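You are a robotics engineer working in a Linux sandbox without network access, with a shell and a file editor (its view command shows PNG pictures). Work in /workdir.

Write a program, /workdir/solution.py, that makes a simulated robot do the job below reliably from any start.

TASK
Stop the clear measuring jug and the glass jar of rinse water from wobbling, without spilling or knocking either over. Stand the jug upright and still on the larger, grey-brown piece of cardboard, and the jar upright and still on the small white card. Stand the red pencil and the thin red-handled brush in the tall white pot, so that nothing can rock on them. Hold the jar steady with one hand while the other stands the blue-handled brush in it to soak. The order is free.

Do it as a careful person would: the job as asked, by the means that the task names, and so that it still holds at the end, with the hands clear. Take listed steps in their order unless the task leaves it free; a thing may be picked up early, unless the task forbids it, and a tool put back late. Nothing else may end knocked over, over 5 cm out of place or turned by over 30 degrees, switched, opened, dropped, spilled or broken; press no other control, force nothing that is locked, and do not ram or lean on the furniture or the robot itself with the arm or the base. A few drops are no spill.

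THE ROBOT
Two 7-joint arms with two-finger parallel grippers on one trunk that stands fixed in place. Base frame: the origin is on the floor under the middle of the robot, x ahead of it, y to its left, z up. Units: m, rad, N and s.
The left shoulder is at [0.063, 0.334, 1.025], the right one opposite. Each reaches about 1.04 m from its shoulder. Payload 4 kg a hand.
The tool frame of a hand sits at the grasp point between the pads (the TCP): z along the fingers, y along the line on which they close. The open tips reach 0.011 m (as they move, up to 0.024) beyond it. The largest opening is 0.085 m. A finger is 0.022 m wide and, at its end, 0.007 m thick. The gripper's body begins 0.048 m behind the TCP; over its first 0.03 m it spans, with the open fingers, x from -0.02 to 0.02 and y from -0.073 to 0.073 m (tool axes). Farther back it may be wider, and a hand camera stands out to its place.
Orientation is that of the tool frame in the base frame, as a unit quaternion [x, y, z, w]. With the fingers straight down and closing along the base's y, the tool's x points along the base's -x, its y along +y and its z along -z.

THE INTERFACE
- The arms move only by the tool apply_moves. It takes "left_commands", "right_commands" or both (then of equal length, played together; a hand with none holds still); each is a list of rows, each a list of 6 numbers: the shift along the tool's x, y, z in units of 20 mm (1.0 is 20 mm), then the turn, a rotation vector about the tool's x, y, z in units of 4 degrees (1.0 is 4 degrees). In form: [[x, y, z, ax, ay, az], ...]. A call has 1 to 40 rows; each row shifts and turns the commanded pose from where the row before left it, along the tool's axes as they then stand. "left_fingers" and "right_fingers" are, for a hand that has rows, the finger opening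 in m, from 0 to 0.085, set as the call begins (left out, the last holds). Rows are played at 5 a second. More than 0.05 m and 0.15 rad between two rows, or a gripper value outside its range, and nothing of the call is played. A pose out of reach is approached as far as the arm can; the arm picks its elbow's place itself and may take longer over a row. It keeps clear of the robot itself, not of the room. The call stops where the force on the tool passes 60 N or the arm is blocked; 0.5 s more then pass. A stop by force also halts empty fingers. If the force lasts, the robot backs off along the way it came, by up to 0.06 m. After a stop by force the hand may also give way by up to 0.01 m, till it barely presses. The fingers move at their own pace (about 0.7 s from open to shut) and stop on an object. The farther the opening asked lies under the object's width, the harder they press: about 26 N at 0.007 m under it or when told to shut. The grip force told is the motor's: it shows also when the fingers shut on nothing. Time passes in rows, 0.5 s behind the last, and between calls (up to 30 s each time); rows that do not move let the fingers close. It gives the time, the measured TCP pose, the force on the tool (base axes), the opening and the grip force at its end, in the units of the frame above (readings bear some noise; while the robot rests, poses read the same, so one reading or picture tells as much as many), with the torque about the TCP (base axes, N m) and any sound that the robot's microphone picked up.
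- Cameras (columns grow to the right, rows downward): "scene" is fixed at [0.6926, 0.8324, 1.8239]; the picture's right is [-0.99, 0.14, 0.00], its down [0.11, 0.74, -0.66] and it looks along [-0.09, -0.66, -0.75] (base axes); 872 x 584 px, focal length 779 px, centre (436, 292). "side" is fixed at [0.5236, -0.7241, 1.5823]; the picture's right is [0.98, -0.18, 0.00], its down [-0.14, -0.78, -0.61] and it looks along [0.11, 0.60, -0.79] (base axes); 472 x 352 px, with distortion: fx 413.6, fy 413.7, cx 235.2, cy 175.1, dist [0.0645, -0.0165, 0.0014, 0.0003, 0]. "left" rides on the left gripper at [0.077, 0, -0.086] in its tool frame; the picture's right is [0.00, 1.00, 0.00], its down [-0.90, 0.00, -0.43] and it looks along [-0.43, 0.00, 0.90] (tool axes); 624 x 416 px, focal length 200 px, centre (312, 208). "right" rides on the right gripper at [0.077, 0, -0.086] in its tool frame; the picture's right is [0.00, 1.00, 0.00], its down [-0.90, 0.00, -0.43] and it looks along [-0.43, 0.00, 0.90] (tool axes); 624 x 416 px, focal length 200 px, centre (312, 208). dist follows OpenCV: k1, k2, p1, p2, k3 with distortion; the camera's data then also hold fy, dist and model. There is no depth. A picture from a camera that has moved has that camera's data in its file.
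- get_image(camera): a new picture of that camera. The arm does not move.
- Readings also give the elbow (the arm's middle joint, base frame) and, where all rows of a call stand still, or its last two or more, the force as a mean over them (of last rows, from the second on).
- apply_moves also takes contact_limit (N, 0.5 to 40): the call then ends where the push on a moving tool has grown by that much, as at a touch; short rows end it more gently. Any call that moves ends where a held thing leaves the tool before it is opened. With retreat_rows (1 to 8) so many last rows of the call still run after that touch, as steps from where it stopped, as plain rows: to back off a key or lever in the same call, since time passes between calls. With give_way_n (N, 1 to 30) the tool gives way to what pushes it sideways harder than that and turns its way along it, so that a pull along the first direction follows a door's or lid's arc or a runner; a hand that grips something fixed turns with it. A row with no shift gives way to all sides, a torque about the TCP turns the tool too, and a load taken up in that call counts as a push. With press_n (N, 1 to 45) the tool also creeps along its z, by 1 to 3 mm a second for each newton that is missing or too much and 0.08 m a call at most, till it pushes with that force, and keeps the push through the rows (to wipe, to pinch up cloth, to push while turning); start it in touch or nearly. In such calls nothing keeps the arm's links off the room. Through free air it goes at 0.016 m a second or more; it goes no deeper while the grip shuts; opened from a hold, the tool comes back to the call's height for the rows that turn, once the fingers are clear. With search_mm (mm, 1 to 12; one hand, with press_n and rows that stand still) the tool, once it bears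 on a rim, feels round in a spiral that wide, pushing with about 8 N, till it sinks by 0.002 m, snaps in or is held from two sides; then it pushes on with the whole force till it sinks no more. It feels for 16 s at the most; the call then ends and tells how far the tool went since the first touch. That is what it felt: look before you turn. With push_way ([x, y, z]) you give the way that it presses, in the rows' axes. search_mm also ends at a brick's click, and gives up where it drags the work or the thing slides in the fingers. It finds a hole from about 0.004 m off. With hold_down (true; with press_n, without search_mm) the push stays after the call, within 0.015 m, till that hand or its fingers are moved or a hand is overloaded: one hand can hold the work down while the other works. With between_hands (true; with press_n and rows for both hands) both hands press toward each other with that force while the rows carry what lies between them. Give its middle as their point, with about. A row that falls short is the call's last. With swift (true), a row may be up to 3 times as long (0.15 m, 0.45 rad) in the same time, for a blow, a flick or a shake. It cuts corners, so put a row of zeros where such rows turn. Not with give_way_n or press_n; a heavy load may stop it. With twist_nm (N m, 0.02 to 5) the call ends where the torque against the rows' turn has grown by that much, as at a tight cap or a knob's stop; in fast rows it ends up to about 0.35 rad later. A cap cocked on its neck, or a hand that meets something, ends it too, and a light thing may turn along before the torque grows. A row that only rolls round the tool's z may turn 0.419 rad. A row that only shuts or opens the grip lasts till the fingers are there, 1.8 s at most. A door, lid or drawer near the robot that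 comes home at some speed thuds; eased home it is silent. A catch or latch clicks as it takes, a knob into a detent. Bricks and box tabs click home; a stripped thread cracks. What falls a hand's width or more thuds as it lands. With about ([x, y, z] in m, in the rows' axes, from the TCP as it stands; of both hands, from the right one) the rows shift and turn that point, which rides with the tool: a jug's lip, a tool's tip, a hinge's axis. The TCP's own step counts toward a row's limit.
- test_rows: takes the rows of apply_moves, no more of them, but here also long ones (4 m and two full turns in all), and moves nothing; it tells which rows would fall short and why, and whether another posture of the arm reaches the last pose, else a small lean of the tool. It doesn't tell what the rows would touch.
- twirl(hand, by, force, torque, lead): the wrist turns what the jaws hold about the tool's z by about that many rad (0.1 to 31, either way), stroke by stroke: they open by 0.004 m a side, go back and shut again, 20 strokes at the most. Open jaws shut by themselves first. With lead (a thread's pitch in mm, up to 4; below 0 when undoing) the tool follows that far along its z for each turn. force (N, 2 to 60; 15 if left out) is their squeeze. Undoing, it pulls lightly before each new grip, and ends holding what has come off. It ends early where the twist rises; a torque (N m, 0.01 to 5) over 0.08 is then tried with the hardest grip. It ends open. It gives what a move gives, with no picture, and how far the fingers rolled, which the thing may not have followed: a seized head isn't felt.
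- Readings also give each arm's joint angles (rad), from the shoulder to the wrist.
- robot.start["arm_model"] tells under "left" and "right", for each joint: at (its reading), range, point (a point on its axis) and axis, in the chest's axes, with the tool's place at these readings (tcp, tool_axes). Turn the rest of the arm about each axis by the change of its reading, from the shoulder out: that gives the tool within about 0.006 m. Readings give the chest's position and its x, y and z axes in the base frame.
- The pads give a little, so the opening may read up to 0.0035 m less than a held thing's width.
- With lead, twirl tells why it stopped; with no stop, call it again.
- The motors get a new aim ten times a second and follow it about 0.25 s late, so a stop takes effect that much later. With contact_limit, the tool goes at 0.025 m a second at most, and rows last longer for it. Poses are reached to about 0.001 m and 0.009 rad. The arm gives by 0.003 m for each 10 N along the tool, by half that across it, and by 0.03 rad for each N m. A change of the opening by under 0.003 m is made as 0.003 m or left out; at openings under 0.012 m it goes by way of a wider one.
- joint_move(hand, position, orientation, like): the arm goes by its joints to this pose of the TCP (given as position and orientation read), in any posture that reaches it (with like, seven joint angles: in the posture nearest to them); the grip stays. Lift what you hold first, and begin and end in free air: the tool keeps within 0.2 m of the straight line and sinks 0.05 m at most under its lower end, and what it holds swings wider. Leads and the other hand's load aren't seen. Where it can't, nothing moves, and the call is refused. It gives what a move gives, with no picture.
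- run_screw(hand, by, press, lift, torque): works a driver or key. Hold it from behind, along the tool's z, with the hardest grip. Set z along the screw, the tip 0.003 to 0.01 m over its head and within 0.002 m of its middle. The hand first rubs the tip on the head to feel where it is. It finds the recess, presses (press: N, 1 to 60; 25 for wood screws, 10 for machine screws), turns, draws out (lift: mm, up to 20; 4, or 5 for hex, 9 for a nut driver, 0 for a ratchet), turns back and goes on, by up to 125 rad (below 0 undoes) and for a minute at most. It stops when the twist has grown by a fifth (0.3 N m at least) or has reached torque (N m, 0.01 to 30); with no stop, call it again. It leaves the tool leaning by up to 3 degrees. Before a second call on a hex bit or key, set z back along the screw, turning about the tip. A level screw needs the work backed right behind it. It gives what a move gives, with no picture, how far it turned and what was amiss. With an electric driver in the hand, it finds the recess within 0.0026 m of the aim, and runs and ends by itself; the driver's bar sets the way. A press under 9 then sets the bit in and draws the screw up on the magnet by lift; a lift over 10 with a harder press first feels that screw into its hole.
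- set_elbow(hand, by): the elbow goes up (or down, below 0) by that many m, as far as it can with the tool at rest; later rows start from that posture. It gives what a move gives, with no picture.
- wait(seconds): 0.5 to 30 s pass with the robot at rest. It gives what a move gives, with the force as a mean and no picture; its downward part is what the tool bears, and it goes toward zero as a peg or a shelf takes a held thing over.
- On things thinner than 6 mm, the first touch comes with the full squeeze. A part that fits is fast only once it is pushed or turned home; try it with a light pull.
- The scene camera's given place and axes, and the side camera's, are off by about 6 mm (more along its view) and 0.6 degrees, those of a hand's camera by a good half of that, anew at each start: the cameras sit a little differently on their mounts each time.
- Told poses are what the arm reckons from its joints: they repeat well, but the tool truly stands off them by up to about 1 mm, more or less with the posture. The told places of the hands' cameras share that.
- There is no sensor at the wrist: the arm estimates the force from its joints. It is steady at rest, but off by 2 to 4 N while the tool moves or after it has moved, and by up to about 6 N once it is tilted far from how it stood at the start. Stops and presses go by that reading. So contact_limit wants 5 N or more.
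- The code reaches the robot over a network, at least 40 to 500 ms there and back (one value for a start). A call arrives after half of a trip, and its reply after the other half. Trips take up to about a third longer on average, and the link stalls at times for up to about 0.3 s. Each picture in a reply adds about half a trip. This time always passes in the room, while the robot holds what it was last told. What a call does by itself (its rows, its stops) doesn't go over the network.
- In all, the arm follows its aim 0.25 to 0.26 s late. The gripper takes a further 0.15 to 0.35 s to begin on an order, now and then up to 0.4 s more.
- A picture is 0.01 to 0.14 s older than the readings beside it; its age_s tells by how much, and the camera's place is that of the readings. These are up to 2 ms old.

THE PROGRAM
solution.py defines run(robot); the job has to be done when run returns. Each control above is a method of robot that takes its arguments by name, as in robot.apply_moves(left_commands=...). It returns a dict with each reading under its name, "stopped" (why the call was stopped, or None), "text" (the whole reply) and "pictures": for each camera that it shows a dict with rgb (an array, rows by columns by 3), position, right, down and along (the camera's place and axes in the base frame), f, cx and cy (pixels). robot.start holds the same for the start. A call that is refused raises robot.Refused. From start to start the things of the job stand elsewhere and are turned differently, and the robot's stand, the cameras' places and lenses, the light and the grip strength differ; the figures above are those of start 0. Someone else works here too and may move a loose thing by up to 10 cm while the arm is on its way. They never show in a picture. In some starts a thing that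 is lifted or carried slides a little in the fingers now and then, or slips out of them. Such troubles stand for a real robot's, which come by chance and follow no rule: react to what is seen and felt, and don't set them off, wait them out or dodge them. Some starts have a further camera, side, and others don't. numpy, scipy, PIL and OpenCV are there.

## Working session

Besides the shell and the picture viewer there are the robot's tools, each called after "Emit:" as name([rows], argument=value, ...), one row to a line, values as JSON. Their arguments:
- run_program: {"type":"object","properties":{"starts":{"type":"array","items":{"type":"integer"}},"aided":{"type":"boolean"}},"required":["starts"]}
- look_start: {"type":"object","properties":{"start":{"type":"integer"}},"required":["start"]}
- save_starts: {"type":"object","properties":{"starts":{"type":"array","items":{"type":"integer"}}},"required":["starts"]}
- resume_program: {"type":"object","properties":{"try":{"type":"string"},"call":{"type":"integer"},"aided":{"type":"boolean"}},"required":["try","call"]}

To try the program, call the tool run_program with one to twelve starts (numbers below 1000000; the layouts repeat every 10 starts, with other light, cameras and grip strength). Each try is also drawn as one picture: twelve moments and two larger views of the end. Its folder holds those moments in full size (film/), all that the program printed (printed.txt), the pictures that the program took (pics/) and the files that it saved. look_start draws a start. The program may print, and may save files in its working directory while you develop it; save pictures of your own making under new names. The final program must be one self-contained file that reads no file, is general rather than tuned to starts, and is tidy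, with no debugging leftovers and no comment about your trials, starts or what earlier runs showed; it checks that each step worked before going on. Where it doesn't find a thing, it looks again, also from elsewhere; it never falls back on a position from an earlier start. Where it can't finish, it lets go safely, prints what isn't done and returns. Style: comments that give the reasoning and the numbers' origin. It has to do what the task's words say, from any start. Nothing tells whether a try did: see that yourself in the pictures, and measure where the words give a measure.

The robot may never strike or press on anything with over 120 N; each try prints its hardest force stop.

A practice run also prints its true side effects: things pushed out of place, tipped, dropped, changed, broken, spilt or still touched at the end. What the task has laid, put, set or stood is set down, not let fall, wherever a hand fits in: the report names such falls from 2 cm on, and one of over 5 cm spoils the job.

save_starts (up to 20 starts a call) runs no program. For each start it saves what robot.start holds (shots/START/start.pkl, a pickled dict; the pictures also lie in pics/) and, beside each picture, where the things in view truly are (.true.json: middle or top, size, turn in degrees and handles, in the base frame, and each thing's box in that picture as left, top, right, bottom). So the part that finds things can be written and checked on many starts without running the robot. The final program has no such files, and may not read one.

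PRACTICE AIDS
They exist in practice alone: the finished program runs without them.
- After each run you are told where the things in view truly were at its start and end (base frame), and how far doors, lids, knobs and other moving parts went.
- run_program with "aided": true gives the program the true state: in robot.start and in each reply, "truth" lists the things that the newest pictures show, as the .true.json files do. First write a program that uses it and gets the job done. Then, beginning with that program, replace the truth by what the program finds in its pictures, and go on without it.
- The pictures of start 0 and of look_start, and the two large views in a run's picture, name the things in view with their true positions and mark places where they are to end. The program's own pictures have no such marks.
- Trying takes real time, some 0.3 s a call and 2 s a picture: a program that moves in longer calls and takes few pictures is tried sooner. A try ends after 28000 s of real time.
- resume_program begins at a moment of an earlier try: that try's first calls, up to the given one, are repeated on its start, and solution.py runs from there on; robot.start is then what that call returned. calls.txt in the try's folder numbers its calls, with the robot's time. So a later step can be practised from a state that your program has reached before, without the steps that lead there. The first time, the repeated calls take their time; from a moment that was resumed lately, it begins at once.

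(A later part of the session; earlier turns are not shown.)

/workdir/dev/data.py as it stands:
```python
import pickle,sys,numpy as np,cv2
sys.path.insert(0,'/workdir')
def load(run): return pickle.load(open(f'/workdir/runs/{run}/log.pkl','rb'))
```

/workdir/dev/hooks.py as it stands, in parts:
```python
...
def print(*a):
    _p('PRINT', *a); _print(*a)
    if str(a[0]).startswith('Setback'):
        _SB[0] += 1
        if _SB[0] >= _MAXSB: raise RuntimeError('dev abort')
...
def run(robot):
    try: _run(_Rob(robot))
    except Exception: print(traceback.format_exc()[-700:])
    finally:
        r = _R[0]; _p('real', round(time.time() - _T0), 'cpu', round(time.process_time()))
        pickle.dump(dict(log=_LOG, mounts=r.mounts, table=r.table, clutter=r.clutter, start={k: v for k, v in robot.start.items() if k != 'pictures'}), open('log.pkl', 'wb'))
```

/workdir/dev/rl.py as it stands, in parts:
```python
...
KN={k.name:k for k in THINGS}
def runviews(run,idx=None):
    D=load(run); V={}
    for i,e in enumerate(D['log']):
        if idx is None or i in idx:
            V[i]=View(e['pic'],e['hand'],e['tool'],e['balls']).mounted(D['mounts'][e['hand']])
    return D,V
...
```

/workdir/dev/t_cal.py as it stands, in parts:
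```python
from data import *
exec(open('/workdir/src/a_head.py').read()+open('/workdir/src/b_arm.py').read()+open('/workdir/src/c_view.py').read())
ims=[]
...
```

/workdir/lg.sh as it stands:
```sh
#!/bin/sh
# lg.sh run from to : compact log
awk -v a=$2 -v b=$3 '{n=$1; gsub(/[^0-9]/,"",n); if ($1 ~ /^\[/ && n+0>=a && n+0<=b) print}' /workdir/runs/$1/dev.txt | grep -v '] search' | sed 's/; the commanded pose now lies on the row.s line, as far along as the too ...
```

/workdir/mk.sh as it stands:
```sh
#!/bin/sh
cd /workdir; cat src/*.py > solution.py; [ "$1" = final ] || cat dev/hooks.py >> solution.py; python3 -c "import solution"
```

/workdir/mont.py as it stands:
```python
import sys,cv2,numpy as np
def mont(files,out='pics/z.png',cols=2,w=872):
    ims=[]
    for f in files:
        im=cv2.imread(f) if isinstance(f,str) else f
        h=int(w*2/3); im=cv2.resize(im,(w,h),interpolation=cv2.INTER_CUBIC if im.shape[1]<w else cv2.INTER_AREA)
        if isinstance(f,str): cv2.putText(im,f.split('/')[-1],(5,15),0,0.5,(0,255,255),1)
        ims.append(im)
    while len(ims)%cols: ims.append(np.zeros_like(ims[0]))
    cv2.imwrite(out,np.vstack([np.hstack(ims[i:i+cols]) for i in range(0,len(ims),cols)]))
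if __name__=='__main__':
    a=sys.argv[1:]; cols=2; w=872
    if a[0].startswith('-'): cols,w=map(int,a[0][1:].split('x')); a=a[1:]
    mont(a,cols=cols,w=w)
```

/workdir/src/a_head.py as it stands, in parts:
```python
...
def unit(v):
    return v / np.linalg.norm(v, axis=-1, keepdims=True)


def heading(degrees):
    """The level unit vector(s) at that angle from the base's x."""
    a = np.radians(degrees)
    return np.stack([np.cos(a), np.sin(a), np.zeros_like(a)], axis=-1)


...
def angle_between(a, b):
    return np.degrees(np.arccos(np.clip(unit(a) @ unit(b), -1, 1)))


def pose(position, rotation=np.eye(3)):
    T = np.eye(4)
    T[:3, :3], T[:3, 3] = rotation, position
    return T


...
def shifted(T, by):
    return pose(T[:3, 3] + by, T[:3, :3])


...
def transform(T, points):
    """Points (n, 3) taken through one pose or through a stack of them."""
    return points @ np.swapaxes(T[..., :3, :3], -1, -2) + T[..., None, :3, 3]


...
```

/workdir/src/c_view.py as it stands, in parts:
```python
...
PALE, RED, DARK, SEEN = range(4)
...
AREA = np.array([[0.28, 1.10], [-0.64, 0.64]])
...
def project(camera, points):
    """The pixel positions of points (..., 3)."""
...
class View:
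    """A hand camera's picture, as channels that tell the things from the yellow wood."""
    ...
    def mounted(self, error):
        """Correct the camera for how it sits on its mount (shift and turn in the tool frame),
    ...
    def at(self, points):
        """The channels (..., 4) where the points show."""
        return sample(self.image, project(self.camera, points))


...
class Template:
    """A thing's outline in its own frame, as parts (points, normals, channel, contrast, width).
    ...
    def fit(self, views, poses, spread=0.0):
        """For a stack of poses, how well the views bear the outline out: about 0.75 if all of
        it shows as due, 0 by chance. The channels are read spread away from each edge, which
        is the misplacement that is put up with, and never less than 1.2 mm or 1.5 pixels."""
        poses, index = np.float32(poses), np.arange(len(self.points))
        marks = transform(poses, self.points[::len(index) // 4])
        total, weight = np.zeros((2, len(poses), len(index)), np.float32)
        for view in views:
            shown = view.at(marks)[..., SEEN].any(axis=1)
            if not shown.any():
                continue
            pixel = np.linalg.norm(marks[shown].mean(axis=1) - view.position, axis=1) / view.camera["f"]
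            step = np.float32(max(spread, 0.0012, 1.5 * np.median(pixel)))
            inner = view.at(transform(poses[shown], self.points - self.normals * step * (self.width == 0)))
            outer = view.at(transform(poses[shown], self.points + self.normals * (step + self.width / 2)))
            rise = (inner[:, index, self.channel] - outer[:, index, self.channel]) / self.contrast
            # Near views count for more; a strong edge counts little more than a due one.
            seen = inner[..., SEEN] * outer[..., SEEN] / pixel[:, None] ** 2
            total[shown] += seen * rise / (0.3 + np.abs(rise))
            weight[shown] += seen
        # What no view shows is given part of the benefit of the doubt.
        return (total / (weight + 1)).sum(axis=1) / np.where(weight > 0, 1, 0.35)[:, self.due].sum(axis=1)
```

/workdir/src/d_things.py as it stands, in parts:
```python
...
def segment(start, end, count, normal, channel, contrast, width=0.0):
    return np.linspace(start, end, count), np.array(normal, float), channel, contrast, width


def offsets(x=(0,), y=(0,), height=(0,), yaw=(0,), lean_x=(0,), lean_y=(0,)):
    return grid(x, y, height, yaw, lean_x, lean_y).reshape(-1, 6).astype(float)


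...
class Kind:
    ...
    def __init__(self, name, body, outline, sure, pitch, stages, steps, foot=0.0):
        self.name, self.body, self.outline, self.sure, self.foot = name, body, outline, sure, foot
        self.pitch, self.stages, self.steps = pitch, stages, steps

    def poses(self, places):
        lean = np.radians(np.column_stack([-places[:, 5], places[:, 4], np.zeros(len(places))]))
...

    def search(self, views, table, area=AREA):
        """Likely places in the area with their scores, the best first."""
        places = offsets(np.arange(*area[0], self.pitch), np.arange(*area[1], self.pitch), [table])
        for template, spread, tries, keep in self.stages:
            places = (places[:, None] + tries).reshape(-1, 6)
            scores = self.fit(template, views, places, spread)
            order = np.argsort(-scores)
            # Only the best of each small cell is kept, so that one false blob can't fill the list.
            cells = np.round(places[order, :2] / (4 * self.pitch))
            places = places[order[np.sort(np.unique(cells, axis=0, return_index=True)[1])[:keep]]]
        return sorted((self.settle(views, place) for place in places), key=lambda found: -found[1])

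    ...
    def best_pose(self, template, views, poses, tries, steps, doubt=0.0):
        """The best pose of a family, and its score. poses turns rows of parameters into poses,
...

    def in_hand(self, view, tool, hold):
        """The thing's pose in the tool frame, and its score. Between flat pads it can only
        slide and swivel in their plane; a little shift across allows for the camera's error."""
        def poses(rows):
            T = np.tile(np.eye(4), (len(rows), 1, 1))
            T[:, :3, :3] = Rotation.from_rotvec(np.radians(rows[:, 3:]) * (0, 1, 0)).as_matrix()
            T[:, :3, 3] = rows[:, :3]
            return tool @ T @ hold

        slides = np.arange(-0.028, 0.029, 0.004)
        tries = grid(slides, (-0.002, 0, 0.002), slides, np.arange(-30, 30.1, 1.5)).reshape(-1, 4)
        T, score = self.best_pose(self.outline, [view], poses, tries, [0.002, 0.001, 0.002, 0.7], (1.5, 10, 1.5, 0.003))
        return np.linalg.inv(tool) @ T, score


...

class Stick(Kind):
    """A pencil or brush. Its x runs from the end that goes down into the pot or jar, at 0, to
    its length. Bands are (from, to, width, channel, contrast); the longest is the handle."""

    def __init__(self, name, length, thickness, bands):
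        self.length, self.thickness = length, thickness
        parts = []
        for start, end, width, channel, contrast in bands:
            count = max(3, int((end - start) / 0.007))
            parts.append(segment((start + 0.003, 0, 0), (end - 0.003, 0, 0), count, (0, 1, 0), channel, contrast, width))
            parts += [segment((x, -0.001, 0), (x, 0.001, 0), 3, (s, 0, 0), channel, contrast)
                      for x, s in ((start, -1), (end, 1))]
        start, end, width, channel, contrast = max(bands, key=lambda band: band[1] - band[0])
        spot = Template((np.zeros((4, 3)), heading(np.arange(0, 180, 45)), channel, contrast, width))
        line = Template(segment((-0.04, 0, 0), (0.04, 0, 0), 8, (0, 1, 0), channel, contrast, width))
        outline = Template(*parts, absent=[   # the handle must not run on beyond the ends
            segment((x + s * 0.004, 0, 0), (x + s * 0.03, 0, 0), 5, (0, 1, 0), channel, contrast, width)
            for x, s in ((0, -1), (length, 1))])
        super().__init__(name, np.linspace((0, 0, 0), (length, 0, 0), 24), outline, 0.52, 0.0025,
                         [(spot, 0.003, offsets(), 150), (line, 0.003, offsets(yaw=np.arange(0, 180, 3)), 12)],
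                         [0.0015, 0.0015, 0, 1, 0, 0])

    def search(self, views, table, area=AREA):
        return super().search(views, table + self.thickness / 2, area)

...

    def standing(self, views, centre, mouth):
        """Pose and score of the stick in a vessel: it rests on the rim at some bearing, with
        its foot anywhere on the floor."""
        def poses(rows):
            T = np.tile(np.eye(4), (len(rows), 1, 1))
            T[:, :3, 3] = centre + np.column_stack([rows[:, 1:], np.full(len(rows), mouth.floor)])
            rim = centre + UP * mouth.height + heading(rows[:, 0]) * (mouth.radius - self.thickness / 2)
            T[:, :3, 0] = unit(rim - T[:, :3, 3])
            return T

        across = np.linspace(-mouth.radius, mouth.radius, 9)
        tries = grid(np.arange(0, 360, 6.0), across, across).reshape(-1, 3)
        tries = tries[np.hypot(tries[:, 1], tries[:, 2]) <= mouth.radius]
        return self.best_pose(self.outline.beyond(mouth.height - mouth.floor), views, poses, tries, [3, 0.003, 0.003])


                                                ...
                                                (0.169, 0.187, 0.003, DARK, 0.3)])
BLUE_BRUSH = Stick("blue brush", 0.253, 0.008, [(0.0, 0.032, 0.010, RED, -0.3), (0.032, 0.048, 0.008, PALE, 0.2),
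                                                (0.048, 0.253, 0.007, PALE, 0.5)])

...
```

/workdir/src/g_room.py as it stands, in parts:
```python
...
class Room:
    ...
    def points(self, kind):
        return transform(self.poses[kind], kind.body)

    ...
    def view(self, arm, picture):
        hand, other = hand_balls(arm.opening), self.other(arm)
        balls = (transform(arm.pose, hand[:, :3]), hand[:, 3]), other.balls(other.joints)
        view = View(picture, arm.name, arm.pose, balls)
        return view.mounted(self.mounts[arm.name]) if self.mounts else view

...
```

View /workdir/runs/009_start8/film.png

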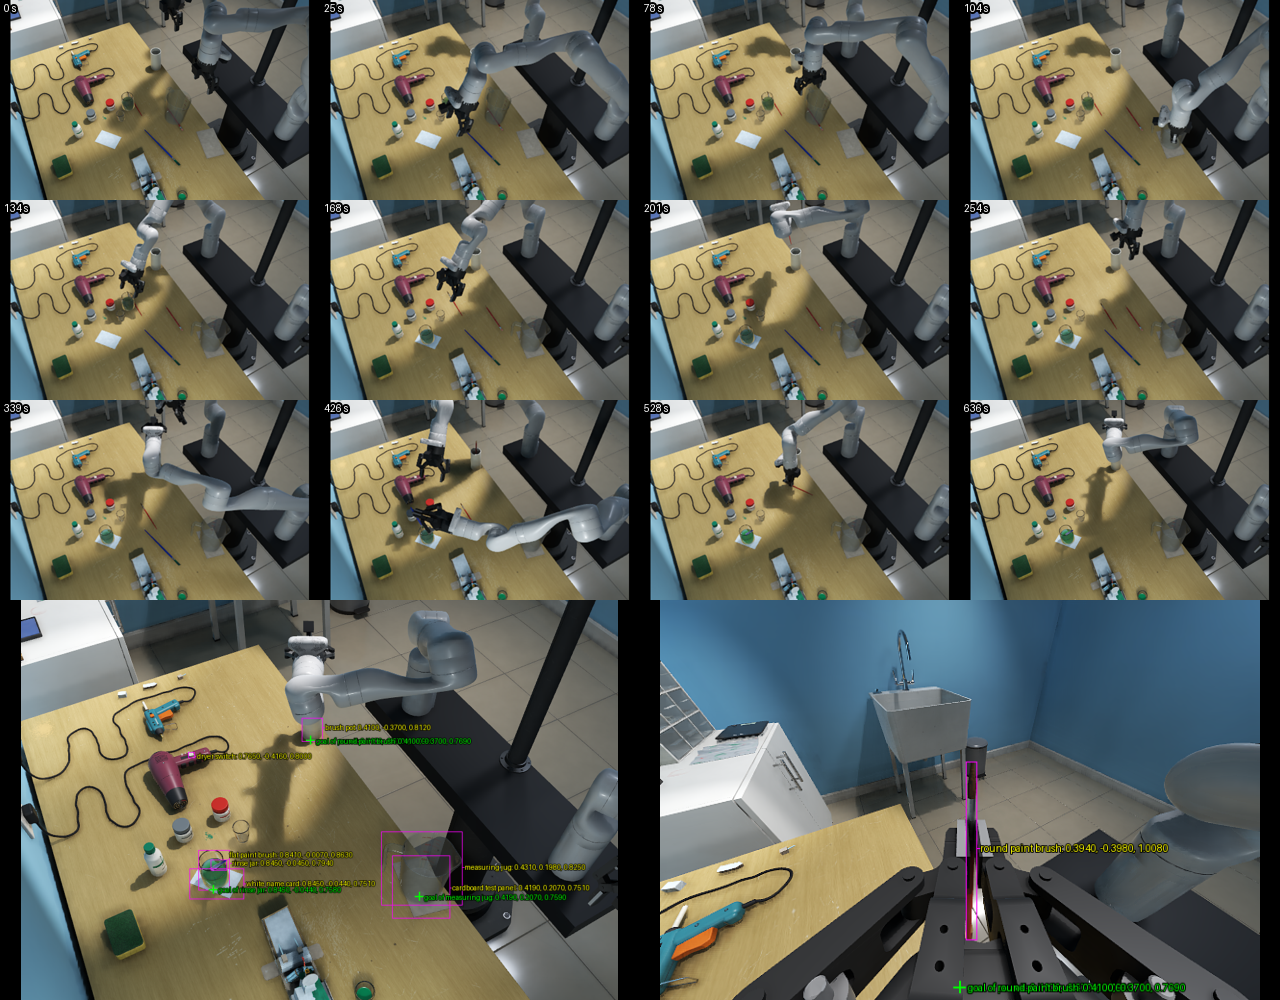

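```bash
cd /workdir && cat dev/rl.py && grep -h "best_pose" runs/009_start{0,3,8,9}/dev.txt | grep -v "jug\|jar" | sed 's/, /,/g'
```

```text
from lib import *
KN={k.name:k for k in THINGS}
def runviews(run,idx=None):
    D=load(run); V={}
    for i,e in enumerate(D['log']):
        if idx is None or i in idx:
            V[i]=View(e['pic'],e['hand'],e['tool'],e['balls']).mounted(D['mounts'][e['hand']])
    return D,V
def show(run,idx,cols=3,w=620,crop=None):
    from mont import mont
    D=load(run); ims=[]
    for i in idx:
        im=D['log'][i]['pic']['rgb'][...,::-1].copy()
        if crop: im=im[crop[1]:crop[3],crop[0]:crop[2]].copy()
        cv2.putText(im,str(i),(4,14),0,0.5,(0,0,255),1); ims.append(im)
    mont(ims,'/workdir/pics/z.png',cols,w)
if __name__=='__main__':
    show(sys.argv[1],list(map(int,sys.argv[2:])))

def tpose(k,t):
    """true pose of a thing on the table"""
    c=np.array(t['centre'],float); yaw=t['yaw']
    if isinstance(k,Stick): return None
    if k is JUG:
        h=np.array(t['handles'][0])-c; d=-unit(np.r_[h[:2],0]); return frame(np.r_[(c+0.0145*d)[:2],t['foot_top_z'][0]],d,UP)
    return ypose(np.r_[c[:2],t['foot_top_z'][0]],yaw)
[80] best_pose thin brush [24] 0.73 [-0.0,-0.01,1.0] z 0.907 err [-0.6,-2.2,-4.2] tilt 90
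[94] best_pose thin brush [25] 0.45 [-0.25,0.14,0.96] z 0.756 err [15.7,-0.1,-0.8] tilt 101
[112] best_pose pencil [27] 0.62 [0.01,0.03,1.0] z 0.888 err [-1.9,-0.6,-25.4] tilt 90
[118] best_pose pencil [28] 0.73 [0.0,0.0,1.0] z 0.938 err [-0.7,-0.9,-1.7] tilt 91
[124] best_pose pencil [29] 0.65 [0.01,0.04,1.0] z 0.912 err [0.8,-1.8,-4.7] tilt 91
[137] best_pose thin brush [30] 0.48 [-0.02,0.17,0.98] z 0.756 err [-2.5,-6.1,0.8] tilt 98
[137] best_pose pencil [30] 1.07 [-0.05,0.08,1.0] z 0.756 err [-1.4,-12.6,2.4] tilt 103
[156] best_pose blue brush [32] 0.55 [0.11,0.23,0.97] z 0.887 err [2.0,4.0,12.9] tilt 98
[178] best_pose blue brush [35] 0.88 [-0.11,0.3,0.95] z 0.755 err [-3.8,-2.4,10.6] tilt 120
[184] best_pose thin brush [37] 0.47 [-0.21,0.13,0.97] z 0.756 err [14.5,-0.9,-0.6] tilt 98
[184] best_pose pencil [37] 0.94 [-0.04,-0.02,1.0] z 0.756 err [0.3,-9.7,2.6] tilt 103
[82] best_pose thin brush [25] 0.68 [0.0,-0.0,1.0] z 0.917 err [-1.2,0.2,-1.5] tilt 90
[95] best_pose thin brush [26] 0.47 [-0.12,-0.24,0.96] z 0.758 err [2.0,3.4,0.9] tilt 86
[111] best_pose pencil [28] 0.71 [-0.05,-0.09,0.99] z 0.915 err [-1.3,-0.3,-1.5] tilt 82
[125] best_pose thin brush [29] 0.60 [-0.42,-0.1,0.9] z 0.758 err [21.6,-6.2,-4.7] tilt 86
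[125] best_pose pencil [29] 1.22 [-0.25,0.0,0.97] z 0.758 err [2.2,-7.1,3.2] tilt 74
[138] best_pose blue brush [31] 0.61 [0.23,0.1,0.97] z 0.879 err [-1.4,0.9,4.3] tilt 81
[159] best_pose blue brush [34] 0.87 [0.02,0.14,0.99] z 0.757 err [-15.8,2.8,18.2] tilt 59
[165] best_pose thin brush [36] 0.57 [-0.03,-0.09,1.0] z 0.758 err [-6.4,8.9,4.0] tilt 86
[165] best_pose pencil [36] 1.13 [-0.08,-0.14,0.99] z 0.758 err [-14.2,7.8,4.8] tilt 74
[120] best_pose pencil [34] 0.56 [0.02,0.03,1.0] z 0.892 err [-1.1,2.8,-24.8] tilt 90
[129] best_pose pencil [35] 0.62 [0.0,-0.0,1.0] z 0.917 err [-0.1,4.5,-23.1] tilt 88
[143] best_pose pencil [36] 0.72 [-0.07,-0.09,0.99] z 0.757 err [-8.6,26.5,2.1] tilt 81
[157] best_pose blue brush [38] 0.54 [0.11,0.24,0.97] z 0.877 err [0.5,1.9,3.9] tilt 95
[179] best_pose blue brush [41] 0.88 [-0.09,0.49,0.87] z 0.756 err [1.6,3.4,2.2] tilt 122
[222] best_pose blue brush [51] 0.89 [-0.1,0.48,0.87] z 0.756 err [1.4,1.9,2.7] tilt 122
[225] best_pose pencil [52] 0.66 [-0.08,-0.35,0.93] z 0.757 err [1.0,11.3,-3.1] tilt 81
[96] best_pose thin brush [26] 0.69 [0.0,-0.0,1.0] z 0.915 err [1.0,1.7,-2.0] tilt 90
[110] best_pose thin brush [27] 0.54 [0.0,0.12,0.99] z 0.756 err [-1.0,3.9,3.1] tilt 101
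[129] best_pose pencil [29] 0.62 [-0.0,-0.02,1.0] z 0.89 err [0.5,0.9,-26.5] tilt 90
[135] best_pose pencil [30] 0.70 [0.01,0.03,1.0] z 0.91 err [1.3,-0.6,-32.3] tilt 88
[149] best_pose thin brush [31] 0.60 [-0.18,0.16,0.97] z 0.756 err [15.1,-0.5,0.1] tilt 100
[149] best_pose pencil [31] 1.05 [-0.12,0.14,0.98] z 0.756 err [9.2,5.5,1.9] tilt 79
[164] best_pose blue brush [33] 0.48 [0.18,-0.19,0.96] z 0.881 err [1.1,-0.1,4.4] tilt 93
[185] best_pose blue brush [36] 0.90 [0.14,-0.57,0.81] z 0.755 err [5.5,2.9,-8.4] tilt 107
[191] best_pose thin brush [38] 0.57 [-0.18,0.15,0.97] z 0.756 err [15.2,0.2,0.1] tilt 100
[191] best_pose pencil [38] 1.04 [-0.13,0.11,0.98] z 0.756 err [9.4,7.5,2.1] tilt 79
```

```bash
cd /workdir/dev && cat > t_hold.py <<'E'
from rl import *
from mont import mont
def panel(run,i,kind,size=90):
    D,V=runviews(run,[i]); e=D['log'][i]; v=V[i]
    (h,(nm,hold,tool)),=e['held'].items()
    k=KN[nm]; T=tool@hold
    est,sc=k.in_hand(v,tool,hold)
    im=v.picture['rgb'][...,::-1].copy()
    c=project(v.camera,transform(T,k.body)).mean(axis=0).astype(int)
    S=4; x0,y0=max(0,c[0]-45),max(0,c[1]-size)
    im=cv2.resize(im[y0:y0+2*size,x0:x0+90],None,fx=S,fy=S,interpolation=cv2.INTER_CUBIC)
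    for TT,col,dx in ((T,(0,255,0),25),(tool@est,(255,0,255),-25)):
        for x in (0,0.022,0.156,k.length):
            p=(project(v.camera,transform(TT,np.array([[x,0,0]])))[0]-(x0,y0)+0.5)*S
            cv2.line(im,(int(p[0]+dx),int(p[1])),(int(p[0]+2*dx),int(p[1])),col,1)
    cv2.putText(im,f'{run[-1]} {i} {sc:.2f}',(4,14),0,0.5,(0,0,255),1)
    out=np.zeros((2*size*S,90*S,3),np.uint8); out[:im.shape[0],:im.shape[1]]=im
    return out
if __name__=='__main__':
    ims=[panel(r,i,None) for r,i in [('009_start8',34),('009_start0',27),('009_start0',28),('009_start9',29)]]
    cv2.imwrite('/workdir/pics/z.png',np.hstack(ims))
E
python3 t_hold.py
```

```text
(no output)
```

View /workdir/pics/z.png

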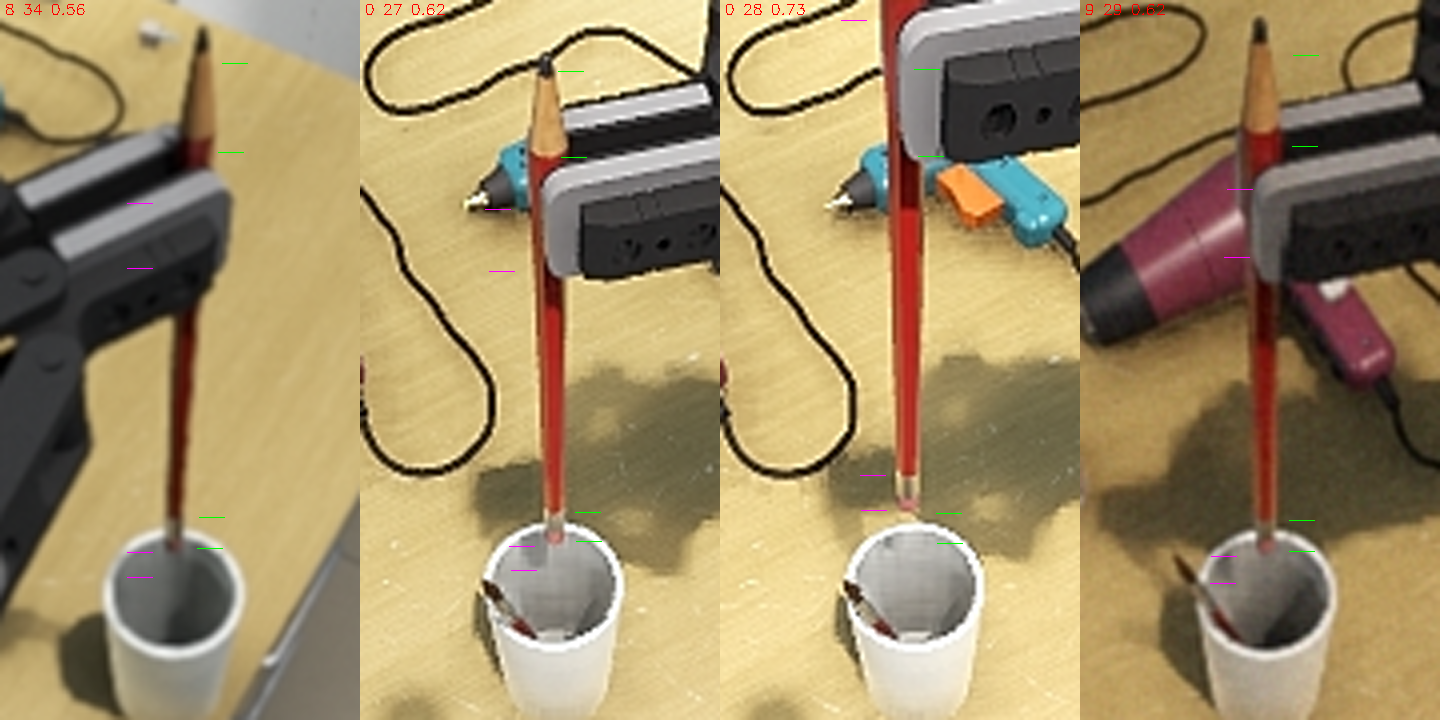

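```bash
cd /workdir && for r in 0 3 9; do echo == $r; grep -h "HELD" runs/009_start$r/dev.txt | grep "lim\|w 0.06\|w 0.004" | sed 's/; the commanded pose now lies on the row.s line, as far along as the tool got//; s/stopped in row [0-9]* ([a-z]* hand): //; s/, /,/g' | cut -c1-120; done; ./lg.sh 009_start9 129 140
```

```text
== 0
[39] apply l t=104 lim 453,177,887 F 0,-1,1 w 0.0051 TOUCH HELD [15,-52,66] 1 0.752
[53] apply r t=138  725,-182,836 F -1,0,-2 w 0.0636  HELD [-7,2,12] 0 0.779
[55] apply r t=143  674,-42,836 F -1,1,-1 w 0.0636  HELD [-7,1,13] 0 0.78
[57] apply r t=146  822,-33,836 F -2,1,-1 w 0.0636  HELD [-7,2,12] 0 0.779
[59] apply r t=153 lim 822,-32,808 F -0,2,1 w 0.0636 TOUCH HELD [-6,2,12] 0 0.751
[82] apply r t=208 lim 545,-420,1009 F 1,1,1 w 0.0051  HELD [-51,0,23] 90 0.864
[83] apply r t=212 lim 545,-420,926 F -0,1,-1 w 0.0051  HELD [-52,0,22] 90 0.78
[84] apply r t=215 lim 545,-420,900 F 1,1,1 w 0.0051  HELD [-52,0,23] 90 0.755
[126] apply r t=328 lim 538,-466,1009 F -0,1,3 w 0.0069  HELD [-59,1,21] 93 0.865
[127] apply r t=332 lim 538,-467,924 F 1,2,1 w 0.0069  HELD [-60,1,21] 93 0.779
[128] apply r t=335 lim 537,-466,900 F 1,2,1 w 0.0069  HELD [-59,1,20] 94 0.756
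[164] apply l t=422 lim 831,29,1001 F 2,-3,1 w 0.0057  HELD [-79,1,21] 99 0.805
[165] apply l t=424 lim 828,22,957 F 2,-4,0 w 0.0057  HELD [-79,0,22] 99 0.761
[166] apply l t=428 lim 829,23,948 F 1,-4,1 w 0.0057 TOUCH HELD [-79,1,21] 99 0.753
== 3
[38] apply l t=106 lim 583,268,885 F 0,-3,-2 w 0.0053 TOUCH HELD [13,52,64] 1 0.751
[52] apply l t=143  722,-130,838 F -1,1,-3 w 0.0627  HELD [-11,-1,12] 0 0.78
[54] apply l t=147  695,-0,838 F -1,0,-3 w 0.0627  HELD [-11,-1,11] 0 0.78
[56] apply l t=151  822,21,837 F -2,0,-2 w 0.0627  HELD [-11,0,11] 0 0.779
[58] apply l t=154  951,43,839 F -1,1,-3 w 0.0627  HELD [-11,-1,12] 0 0.78
[60] apply l t=161 lim 951,43,810 F 0,2,1 w 0.0627 TOUCH HELD [-12,-1,11] 0 0.751
[84] apply r t=222 lim 496,-236,1005 F 0,3,1 w 0.0053  HELD [-47,0,22] 90 0.864
[85] apply r t=226 lim 496,-235,921 F 1,2,0 w 0.0053  HELD [-46,0,23] 90 0.781
[86] apply r t=230 lim 496,-235,895 F 1,2,1 w 0.0053  HELD [-47,0,22] 91 0.755
[113] apply l t=302 lim 499,-256,1008 F -0,-2,1 w 0.0068  HELD [-56,0,21] 80 0.863
[114] apply l t=306 lim 503,-252,924 F -3,-2,-0 w 0.0068  HELD [-56,0,21] 80 0.78
[115] apply l t=310 lim 503,-250,899 F -1,-2,3 w 0.0068  HELD [-56,-1,20] 80 0.755
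[146] apply l t=387 lim 982,72,1020 F -0,1,1 w 0.0056  HELD [-79,-1,21] 80 0.817
[147] apply l t=390 lim 976,70,973 F -0,0,3 w 0.0056  HELD [-78,-1,21] 81 0.77
[148] apply l t=393 lim 977,73,955 F 0,2,7 w 0.0056  HELD [-78,-1,20] 80 0.752
== 9
[38] apply l t=111 lim 457,254,882 F -1,0,0 w 0.0051 TOUCH HELD [14,53,62] 0 0.752
[51] apply r t=144  626,-178,837 F 0,2,-4 w 0.0627  HELD [-9,0,12] 0 0.779
[53] apply r t=150  595,-54,836 F 0,0,-3 w 0.0627  HELD [-9,0,11] 0 0.779
[55] apply r t=153  700,-56,837 F -1,1,-4 w 0.0627  HELD [-9,0,12] 0 0.78
[57] apply r t=157  806,-56,837 F -0,3,-2 w 0.0627  HELD [-9,0,12] 0 0.78
[59] apply r t=163 lim 806,-56,808 F -1,2,0 w 0.0627 TOUCH HELD [-9,0,11] 0 0.751
[78] apply r t=214 lim 635,-48,775 F -0,2,1 w 0.0056 TOUCH HELD [-20,0,22] 0 0.75
[98] apply l t=267 lim 538,-245,1004 F 1,2,-2 w 0.0051  HELD [-47,1,22] 90 0.863
[99] apply l t=271 lim 538,-245,920 F 0,2,-3 w 0.0051  HELD [-46,1,22] 90 0.78
[100] apply l t=275 lim 539,-244,896 F 2,4,-1 w 0.0051  HELD [-47,0,22] 90 0.755
[137] apply r t=376 lim 526,-285,1033 F 1,3,2 w 0.0067  HELD [-55,0,21] 90 0.892
[138] apply r t=381 lim 527,-284,950 F 1,3,2 w 0.0067  HELD [-55,0,21] 90 0.809
[139] apply r t=385 lim 527,-285,924 F -0,3,2 w 0.0067  HELD [-55,0,20] 90 0.783
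[172] apply r t=472 lim 831,-108,1012 F 2,3,1 w 0.0056  HELD [-77,0,22] 92 0.815
[173] apply r t=475 lim 828,-103,966 F -0,3,1 w 0.0056  HELD [-77,0,21] 92 0.77
[174] apply r t=479 lim 828,-104,951 F 1,3,2 w 0.0056 TOUCH HELD [-77,0,21] 92 0.755
[129] view 29 left
[129] best_pose pencil [29] 0.62 [-0.0,-0.02,1.0] z 0.89 err [0.5,0.9,-26.5] tilt 90
[129] spot pot True [0.534,-0.264,0.75,0.0] err [1.5,0.8] tilt 0
[130] joint l t=359  550,291,1099 F -1,-1,-2 w 0.0848 q 3,2,1,16,2,11,-1 
[131] joint l t=362  360,560,1140 F 1,-1,-2 w 0.0848 q -3,-0,5,16,-2,14,8 
[131] choose right 216 0.2s (0.79,'az',75,'pitch',1,[-1.3,1.5,-1.7,1.8,0.0,0.8,1.5])
[132] joint r t=364  529,-283,1084 F 0,3,0 w 0.0072 q -13,15,-16,18,-1,8,15  HELD [-55,-1,21] 88 0.942
[132] choose left 48 0.0s (0.15,'az',-30,'pitch',50,[1.0,0.4,-0.2,1.5,0.7,0.8,-1.1])
[133] joint l t=368  548,292,1099 F -1,-1,-2 w 0.0848 q 3,2,1,16,3,11,-1 
[134] joint l t=371  400,-188,1078 F -2,0,-2 w 0.0848 q 10,4,-2,15,7,8,-11 
[135] view 30 left
[135] best_pose pencil [30] 0.70 [0.01,0.03,1.0] z 0.91 err [1.3,-0.6,-32.3] tilt 88
[135] spot pot True [0.533,-0.264,0.75,0.0] err [1.2,0.5] tilt 0
[136] apply r t=373  527,-285,1088 F 1,4,0 w 0.0067  HELD [-55,0,20] 90 0.948
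[137] apply r t=376 lim 526,-285,1033 F 1,3,2 w 0.0067  HELD [-55,0,21] 90 0.892
[138] apply r t=381 lim 527,-284,950 F 1,3,2 w 0.0067  HELD [-55,0,21] 90 0.809
[139] apply r t=385 lim 527,-285,924 F -0,3,2 w 0.0067  HELD [-55,0,20] 90 0.783
[140] apply r t=387  527,-285,924 F -0,3,1 w 0.0259 
```

```bash
cd /workdir && python3 - <<'E'
import re
def sub(f,a,b):
    s=open(f).read(); assert s.count(a)==1,(f,a,s.count(a)); open(f,'w').write(s.replace(a,b))
sub('src/c_view.py','''        # What no view shows is given part of the benefit of the doubt.
        return (total / (weight + 1)).sum(axis=1) / np.where(weight > 0, 1, 0.35)[:, self.due].sum(axis=1)
''','''        evidence = np.minimum(total / (weight + 1), self.due)   # an absent part can only count against
        # What no view shows is given part of the benefit of the doubt.
        return evidence.sum(axis=1) / np.where(weight > 0, 1, 0.35)[:, self.due].sum(axis=1)
''')
sub('src/d_things.py','''        self.pitch, self.stages, self.steps = pitch, stages, steps
''','''        self.pitch, self.stages, self.steps = pitch, stages, steps
        self.lifted = outline   # what it is known by when it is off the table
''')
sub('src/d_things.py','self.best_pose(self.outline, [view], poses, tries, [0.002, 0.001, 0.002, 0.7]','self.best_pose(self.lifted, [view], poses, tries, [0.002, 0.001, 0.002, 0.7]')
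s=open('src/d_things.py').read()
a=s.index("    def __init__(self, name, length, thickness, bands):"); b=s.index("    def search(self, views, table, area=AREA):\n        return super()")
s=s[:a]+'''    def __init__(self, name, length, thickness, bands):
        self.length, self.thickness = length, thickness
        start, end, width, channel, contrast = handle = max(bands, key=lambda band: band[1] - band[0])

        def line(start, end, count):
            return segment((start, 0, 0), (end, 0, 0), count, (0, 1, 0), channel, contrast, width)

        spot = Template((np.zeros((4, 3)), heading(np.arange(0, 180, 45)), channel, contrast, width))
        # The handle's colour must not run on beyond the ends.
        outline = Template(*[part for band in bands for part in stripe(*band, 3)],
                           absent=[line(-0.03, -0.004, 5), line(length + 0.004, length + 0.03, 5)])
        super().__init__(name, np.linspace((0, 0, 0), (length, 0, 0), 24), outline, 0.52, 0.0025,
                         [(spot, 0.003, offsets(), 150),
                          (Template(line(-0.04, 0.04, 8)), 0.003, offsets(yaw=np.arange(0, 180, 3)), 12)],
                         [0.0015, 0.0015, 0, 1, 0, 0])
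        # In the air anything may be behind it, and only the handle's colour is sure to stand out.
        self.lifted = Template(*stripe(*handle, 6), absent=[line(start - 0.012, start - 0.003, 3),
                                                            line(end + 0.003, end + 0.012, 3)])

'''+s[b:]
s=s.replace('''class Stick(Kind):''','''def stripe(start, end, width, channel, contrast, end_points):
    """The parts that make a band of a stick: its line and its two ends."""
    count = max(3, int((end - start) / 0.007))
    return [segment((start + 0.003, 0, 0), (end - 0.003, 0, 0), count, (0, 1, 0), channel, contrast, width),
            *[segment((x, -0.001, 0), (x, 0.001, 0), end_points, (s, 0, 0), channel, contrast)
              for x, s in ((start, -1), (end, 1))]]


class Stick(Kind):''')
open('src/d_things.py','w').write(s)
E
cd dev; cat lib.py | head -30; cat > t_hold2.py <<'E'
from rl import *
import glob,os
for run in sys.argv[1:]:
    D=load(run)
    for i,e in enumerate(D['log']):
        for h,(nm,hold,tool) in e['held'].items():
            k=KN[nm]
            if isinstance(k,Stick) and h!=e['hand'] and np.linalg.norm(e['tool'][:3,3]-tool[:3,3])<0.4 and e['tool'][2,3]>0.95:
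                v=View(e['pic'],e['hand'],e['tool'],e['balls']).mounted(D['mounts'][e['hand']])
                out=[]
                t=e['truth'].get(nm)
                c0=transform(np.linalg.inv(tool),np.array([t['centre']]))[0]
                hold=hold.copy(); hold[:3,3]+=c0-transform(hold,np.array([[k.length/2,0,0]]))[0]
                for d in (0,0.015,-0.015):
                    est,sc=k.in_hand(v,tool,shifted(hold,np.array([d,0,0])))
                    c=transform(tool@est,np.array([[k.length/2,0,0]]))[0]
                    out.append(f"{sc:.2f} {np.round((c-t['centre'])*1000).astype(int).tolist()} {angle_between(est[:3,0],hold[:3,0]):.1f}")
                print(run,i,nm[:5],' | '.join(out))
E
cd .. && ./mk.sh && cd dev && python3 t_hold2.py 009_start{0,3,8,9}
```

```text
from data import *
import glob,os,time
exec(''.join(open(f).read() for f in sorted(glob.glob('/workdir/src/[a-y]_*.py'))))
class FakeRobot:
    def __init__(s,start): s.start=start
def rawviews(D):
    rob=FakeRobot(D['start']); arms={n:Arm(rob,n,D['start']) for n in('left','right')}
    out=[]
    for e in D['log']:
        n=e['cam']; o='left' if n=='right' else 'right'
        hb=hand_balls(e['w'][n]); c,r=arms[o].balls(e['q'][o]); c=c[None]
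        out.append(View(e['pic'],n,e['tool'],((transform(e['tool'],hb[:,:3]),hb[:,3]),(c[0],r))))
    return out
SURV=[0,1,2,3,4,5,6,9,10,11]
def getviews(run,surv=SURV):
    D=load(run); V=rawviews(D); f=f'/workdir/runs/{run}/cal.pkl'
    f='/workdir/dev/cache/'+run+'.pkl'; os.makedirs('/workdir/dev/cache',exist_ok=True)
    if 'cal' in D: errs,table=D['cal']
    elif os.path.exists(f): errs,table=pickle.load(open(f,'rb'))
    else:
        errs,table=calibrate([V[i] for i in surv]); pickle.dump((errs,table),open(f,'wb'))
    for v in V: v.mounted(errs[v.hand])
    return D,V,table,errs
def tr_of(D,k=None):
    d={}
    for t in D['start']['truth']: d[t['name']]=t
    if k is not None:
        for e in D['log'][:k+1]:
            for t in e['truth'] or []: d[t['name']]=t
    return d
009_start0 24 thin  0.71 [0, -2, -2] 0.0 | 0.69 [0, -3, -4] 0.4 | 0.70 [0, -2, -4] 0.1
009_start0 27 penci 0.72 [0, -1, -28] 0.3 | 0.68 [0, -1, -2] 2.3 | 0.74 [0, -2, -29] 0.2
009_start0 28 penci 0.74 [0, -1, -25] 1.1 | 0.71 [0, -3, -6] 0.4 | 0.76 [0, -1, -25] 1.1
009_start0 29 penci 0.72 [0, -1, -27] 0.6 | 0.68 [-1, -1, -2] 1.1 | 0.75 [0, -1, -27] 0.5
009_start0 32 blue  0.67 [0, 0, 1] 0.2 | 0.65 [0, 0, 1] 0.2 | 0.68 [-2, -3, -15] 0.6
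009_start3 25 thin  0.71 [-1, 0, 1] 0.8 | 0.69 [0, 1, 1] 0.6 | 0.68 [-1, 0, 0] 0.3
009_start3 28 penci 0.71 [0, 0, -8] 1.5 | 0.69 [0, 0, -7] 1.7 | 0.73 [2, 3, -32] 0.4
009_start3 31 blue  0.62 [-5, 0, -13] 0.3 | 0.60 [-5, 0, -13] 0.3 | 0.64 [-5, 0, -13] 0.6
009_start8 34 penci 0.66 [0, 0, -29] 0.0 | 0.62 [0, -1, -2] 2.5 | 0.68 [0, 0, -29] 0.0
009_start8 35 penci 0.72 [0, 1, 1] 3.2 | 0.71 [0, 1, 1] 3.0 | 0.69 [0, 2, 3] 2.5
009_start8 38 blue  0.65 [0, 1, 3] 0.3 | 0.64 [0, 1, 4] 0.1 | 0.63 [-2, -3, -12] 0.2
009_start9 26 thin  0.63 [1, 2, 0] 0.0 | 0.60 [1, 2, -1] 0.2 | 0.61 [1, 2, -1] 0.0
009_start9 29 penci 0.71 [0, 1, -24] 1.0 | 0.66 [0, 1, 0] 1.7 | 0.75 [1, 1, -31] 1.4
009_start9 30 penci 0.75 [0, 0, -32] 1.3 | 0.67 [0, 1, 1] 0.0 | 0.77 [0, 0, -31] 1.6
009_start9 33 blue  0.68 [1, 0, 3] 0.0 | 0.67 [1, 0, 3] 0.0 | 0.66 [1, 0, 3] 0.0
```

```bash
cd /workdir/dev && cat > t_ev.py <<'E'
from rl import *
def ev(tp,k,v,T):
    facing=T.copy(); facing[:3,1]=unit(np.cross(v.position-T[:3,3],T[:3,0]))
    marks=transform(facing,tp.points[::len(tp.points)//4]); pixel=np.linalg.norm(marks.mean(0)-v.position)/200
    step=max(0.0012,1.5*pixel); idx=np.arange(len(tp.points))
    inner=v.at(transform(facing,tp.points-tp.normals*step*(tp.width==0))); outer=v.at(transform(facing,tp.points+tp.normals*(step+tp.width/2)))
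    rise=(inner[idx,tp.channel]-outer[idx,tp.channel])/tp.contrast
    return rise/(0.3+abs(rise)),inner[:,3]*outer[:,3]
run,i=sys.argv[1],int(sys.argv[2])
D,V=runviews(run,[i]); e=D['log'][i]; v=V[i]
(h,(nm,hold,tool)),=e['held'].items(); k=KN[nm]; t=e['truth'][nm]
c0=transform(np.linalg.inv(tool),np.array([t['centre']]))[0]
hold=hold.copy(); hold[:3,3]+=c0-transform(hold,np.array([[k.length/2,0,0]]))[0]
T=tool@hold
xs=np.arange(-0.03,k.length+0.02,0.004)
ch=v.at(transform(T,np.c_[xs,0*xs,0*xs]))
print('x   ',' '.join(f'{x*1000:3.0f}' for x in xs))
print('RED ',' '.join(f'{x*100:3.0f}' for x in ch[:,RED])); print('PALE',' '.join(f'{x*100:3.0f}' for x in ch[:,PALE])); print('SEEN',' '.join(f'{x:3.0f}' for x in ch[:,3]))
for d in (0,-0.028):
    a,s=ev(k.lifted,k,v,T@pose([d,0,0])); print(d,' '.join(f'{x*10:.0f}' if y>.5 else '.' for x,y in zip(a,s)))
E
python3 t_ev.py 009_start0 27; python3 t_ev.py 009_start3 31
```

```text
x    -30 -26 -22 -18 -14 -10  -6  -2   2   6  10  14  18  22  26  30  34  38  42  46  50  54  58  62  66  70  74  78  82  86  90  94  98 102 106 110 114 118 122 126 130 134 138 142 146 150 154 158 162 166 170 174 178 182 186 190
RED    2   1   1   1   1   3   9  21  28  21  11  10  21  43  57  61  64  67  74  82  83  78  77  76  74  76  77  75  74  74  75  73  74  78  80  82  81  70  61  59  52  49  45  44  45  55  94  28  21  19  15  13   8   7   9   6
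PALE  -4  -4  -4  -4  -4  -5  -9 -16 -21 -21 -20 -24 -33 -52 -66 -68 -69 -67 -68 -69 -71 -74 -77 -79 -79 -78 -78 -78 -78 -79 -78 -76 -78 -79 -79 -81 -80 -73 -71 -67 -63 -61 -54 -49 -40 -41 -68 -49 -51 -54 -48 -44 -34 -34 -36 -29
SEEN   1   1   1   1   1   1   1   1   1   1   1   1   1   1   1   1   1   1   1   1   1   1   1   1   1   1   1   1   1   1   1   1   1   1   1   1   1   1   1   0   0   0   0   0   0   0   0   0   0   1   1   1   1   1   1   1
0 9 9 9 9 9 9 9 9 9 9 9 9 9 9 9 . . . . 8 8 8 8 8 8 8 8 8 8 8 8 8 8 . . . . . 8 7 7 7 7 6 . . . . . . -6 -4 -7 -5 -4 -6 . . -5 . . -5
-0.028 7 8 5 6 9 9 9 9 9 9 9 9 9 9 9 9 9 9 . 6 6 4 5 8 8 8 9 8 8 8 8 8 8 8 8 8 8 . 6 6 5 5 5 5 . . . . . . -0 -0 -3 1 -0 -2 . . . . . .
x    -30 -26 -22 -18 -14 -10  -6  -2   2   6  10  14  18  22  26  30  34  38  42  46  50  54  58  62  66  70  74  78  82  86  90  94  98 102 106 110 114 118 122 126 130 134 138 142 146 150 154 158 162 166 170 174 178 182 186 190 194 198 202 206 210 214 218 222 226 230 234 238 242 246 250 254 258 262 266 270
RED   12  12  12  10  10   9  11  10   9   3  -1  -4  -2 -13 -18 -21 -14   2   3   7   8  -3 -16 -25 -25 -27 -26 -31 -36 -44 -43 -41 -45 -48 -46 -48 -50 -57 -52 -61 -61 -39 -50 -65 -58 -60 -52 -47 -52 -55 -65 -63 -43 -30 -31 -35 -36 -37 -37 -37 -37 -37 -36 -35 -35 -35 -36 -37 -36 -36 -37 -37 -37 -35 -35 -35
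PALE -43 -43 -42 -37 -42 -39 -42 -39 -47 -46 -37 -38 -38 -42 -40 -40 -34 -17 -15 -23 -15  56  72  79  78  85  88  95  96  98  99 101 107 103 107 105 105 113 108 117 111 103 107 110 107 118 105 103 104 102 105  91  55  33  30  31  31  31  31  32  31  31  31  32  32  32  33  33  32  32  32  32  32  31  32  33
SEEN   1   1   1   1   1   1   1   1   1   1   1   1   1   1   1   1   1   1   1   1   1   1   1   1   1   1   1   1   1   1   1   1   1   1   1   1   1   1   1   1   1   1   1   1   1   1   1   1   1   1   0   0   0   0   0   0   0   0   0   0   0   0   0   0   0   0   0   0   0   0   0   0   0   0   0   0
0 5 8 8 8 8 8 8 8 8 8 8 8 8 8 8 8 8 . . . . . . . . . . . . 7 9 9 9 9 8 8 8 8 8 8 8 8 8 8 8 8 . . . . . . . . . . . . 3 3 4 4 4 4 . . . . . . -3 -3 -1 -5 -6 -5 . . . . . .
-0.028 -4 -3 4 1 6 8 8 8 8 8 8 8 8 8 8 8 8 8 8 8 8 . . . . . . . . -0 1 6 6 7 9 9 9 9 8 8 8 8 8 8 8 8 8 8 8 8 . . . . . . . . -2 -1 -2 -2 -2 -2 . . . . . . 3 2 2 -0 -3 -2 . . . . . .
```

```bash
cd /workdir && python3 - <<'E'
s=open('src/d_things.py').read()
a=s.index("def stripe("); b=s.index("class Stick(Kind):")
s=s[:a]+s[b:]
a=s.index("    def __init__(self, name, length, thickness, bands):"); b=s.index("    def search(self, views, table, area=AREA):\n        return super()")
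s=s[:a]+'''    def __init__(self, name, length, thickness, bands):
        self.length, self.thickness = length, thickness
        self.handle = max(bands, key=lambda band: band[1] - band[0])
        parts = []
        for start, end, width, channel, contrast in bands:
            count = max(3, int((end - start) / 0.007))
            parts.append(segment((start + 0.003, 0, 0), (end - 0.003, 0, 0), count, (0, 1, 0), channel, contrast, width))
            parts += [segment((x, -0.001, 0), (x, 0.001, 0), 3, (s, 0, 0), channel, contrast)
                      for x, s in ((start, -1), (end, 1))]
        start, end, width, channel, contrast = self.handle

        def line(first, last, count):
            return segment((first, 0, 0), (last, 0, 0), count, (0, 1, 0), channel, contrast, width)

        spot = Template((np.zeros((4, 3)), heading(np.arange(0, 180, 45)), channel, contrast, width))
        # The handle's colour must not run on beyond the ends.
        outline = Template(*parts, absent=[line(-0.03, -0.004, 5), line(length + 0.004, length + 0.03, 5)])
        super().__init__(name, np.linspace((0, 0, 0), (length, 0, 0), 24), outline, 0.52, 0.0025,
                         [(spot, 0.003, offsets(), 150),
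                          (Template(line(-0.04, 0.04, 8)), 0.003, offsets(yaw=np.arange(0, 180, 3)), 12)],
                         [0.0015, 0.0015, 0, 1, 0, 0])
        self.lifted = Template(line(start, end, 24))   # only the handle stands out against anything

'''+s[b:]
s=s.replace('''    def standing(self, views, centre, mouth):''','''    def in_hand(self, view, tool, hold):
        """The handle's line can't show a slide along it; the place where its colour begins does."""
        hold, score = super().in_hand(view, tool, hold)
        start, channel = self.handle[0], self.handle[3]
        slides = np.arange(-0.06, 0.06, 0.001)
        colour = view.at(transform(tool @ hold, np.outer(start + slides, (1, 0, 0))))[:, channel]
        rise = np.convolve(colour, np.repeat((1, -1), 10), "valid")
        return hold @ pose([slides[rise.argmax() + 10], 0, 0]), score

    def standing(self, views, centre, mouth):''')
s=s.replace("[(0.0, 0.032, 0.010, RED, -0.3), (0.032, 0.048, 0.008, PALE, 0.2),","[(0.0, 0.033, 0.010, RED, -0.3), (0.033, 0.05, 0.008, PALE, 0.2),").replace("(0.048, 0.253, 0.007, PALE, 0.5)","(0.05, 0.253, 0.007, PALE, 0.5)")
open('src/d_things.py','w').write(s)
E
cd dev; python3 t_hold2.py 009_start{0,3,8,9}
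```

```text
009_start0 24 thin  0.82 [0, -2, 14] 0.2 | 0.80 [0, -3, 15] 0.4 | 0.80 [0, -2, 15] 0.0
009_start0 27 penci 0.82 [0, -1, -1] 0.9 | 0.80 [0, -1, -1] 0.7 | 0.83 [0, -2, -1] 0.1
009_start0 28 penci 0.84 [0, -1, -1] 0.4 | 0.82 [0, -2, -1] 0.4 | 0.84 [0, -1, -1] 0.6
009_start0 29 penci 0.83 [0, -2, -1] 0.9 | 0.81 [0, -1, -1] 0.3 | 0.84 [0, -1, -1] 0.7
009_start0 32 blue  0.73 [0, 0, 0] 0.3 | 0.71 [0, 0, 0] 0.3 | 0.72 [0, 1, 0] 0.3
009_start3 25 thin  0.77 [0, 2, 4] 0.4 | 0.77 [0, 1, 3] 1.0 | 0.75 [0, 2, 4] 0.3
009_start3 28 penci 0.82 [-1, -1, -5] 0.8 | 0.80 [-1, -1, -5] 0.9 | 0.81 [0, -1, -5] 0.4
009_start3 31 blue  0.68 [-1, 2, 4] 0.0 | 0.66 [-1, 2, 3] 0.2 | 0.69 [-1, 2, 4] 0.2
009_start8 34 penci 0.77 [0, 0, -1] 0.0 | 0.75 [0, 0, -1] 0.1 | 0.77 [0, 0, -1] 0.0
009_start8 35 penci 0.80 [1, 1, -1] 1.4 | 0.78 [0, 1, -1] 1.8 | 0.77 [1, 1, 0] 1.4
009_start8 38 blue  0.71 [0, 1, 4] 0.0 | 0.70 [0, 1, 4] 0.2 | 0.69 [0, 1, 3] 0.0
009_start9 26 thin  0.73 [1, 2, 19] 0.0 | 0.74 [1, 2, 19] 0.0 | 0.71 [1, 2, 19] 0.0
009_start9 29 penci 0.81 [0, 1, 0] 0.3 | 0.79 [0, 1, 0] 0.3 | 0.83 [0, 1, 1] 0.3
009_start9 30 penci 0.81 [0, 1, 2] 0.4 | 0.80 [0, 1, 1] 1.0 | 0.82 [0, 1, 1] 1.7
009_start9 33 blue  0.69 [1, 0, 2] 0.0 | 0.68 [1, 0, 1] 0.0 | 0.66 [1, 0, 2] 0.0
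```

```bash
cd /workdir/dev && for a in "009_start0 24" "009_start9 26" "009_start3 25"; do python3 t_ev.py $a | head -2 | cut -c1-130; done; python3 - <<'E'
from t_hold import *
ims=[panel(r,i,None) for r,i in [('009_start0',24),('009_start9',26),('009_start3',25),('009_start3',31)]]
cv2.imwrite('/workdir/pics/z.png',np.hstack(ims))
E
```

```text
x    -30 -26 -22 -18 -14 -10  -6  -2   2   6  10  14  18  22  26  30  34  38  42  46  50  54  58  62  66  70  74  78  82  86  90  
RED    1   1   1   1   1   1   2   6  13  19  23  30  34  39  42  47  50  56  60  63  66  72  72  73  74  75  79  85  87  92  91  
x    -30 -26 -22 -18 -14 -10  -6  -2   2   6  10  14  18  22  26  30  34  38  42  46  50  54  58  62  66  70  74  78  82  86  90  
RED    4   4   3   3   3   3   3   4   6   7   8  13  21  26  28  30  31  35  41  44  44  44  46  50  57  59  58  60  61  69  76  
x    -30 -26 -22 -18 -14 -10  -6  -2   2   6  10  14  18  22  26  30  34  38  42  46  50  54  58  62  66  70  74  78  82  86  90  
RED   -1  -1  -1  -1   1   6  12  15  22  26  30  32  36  38  44  46  47  52  56  59  63  65  71  68  68  72  77  80  77  80  81  
```

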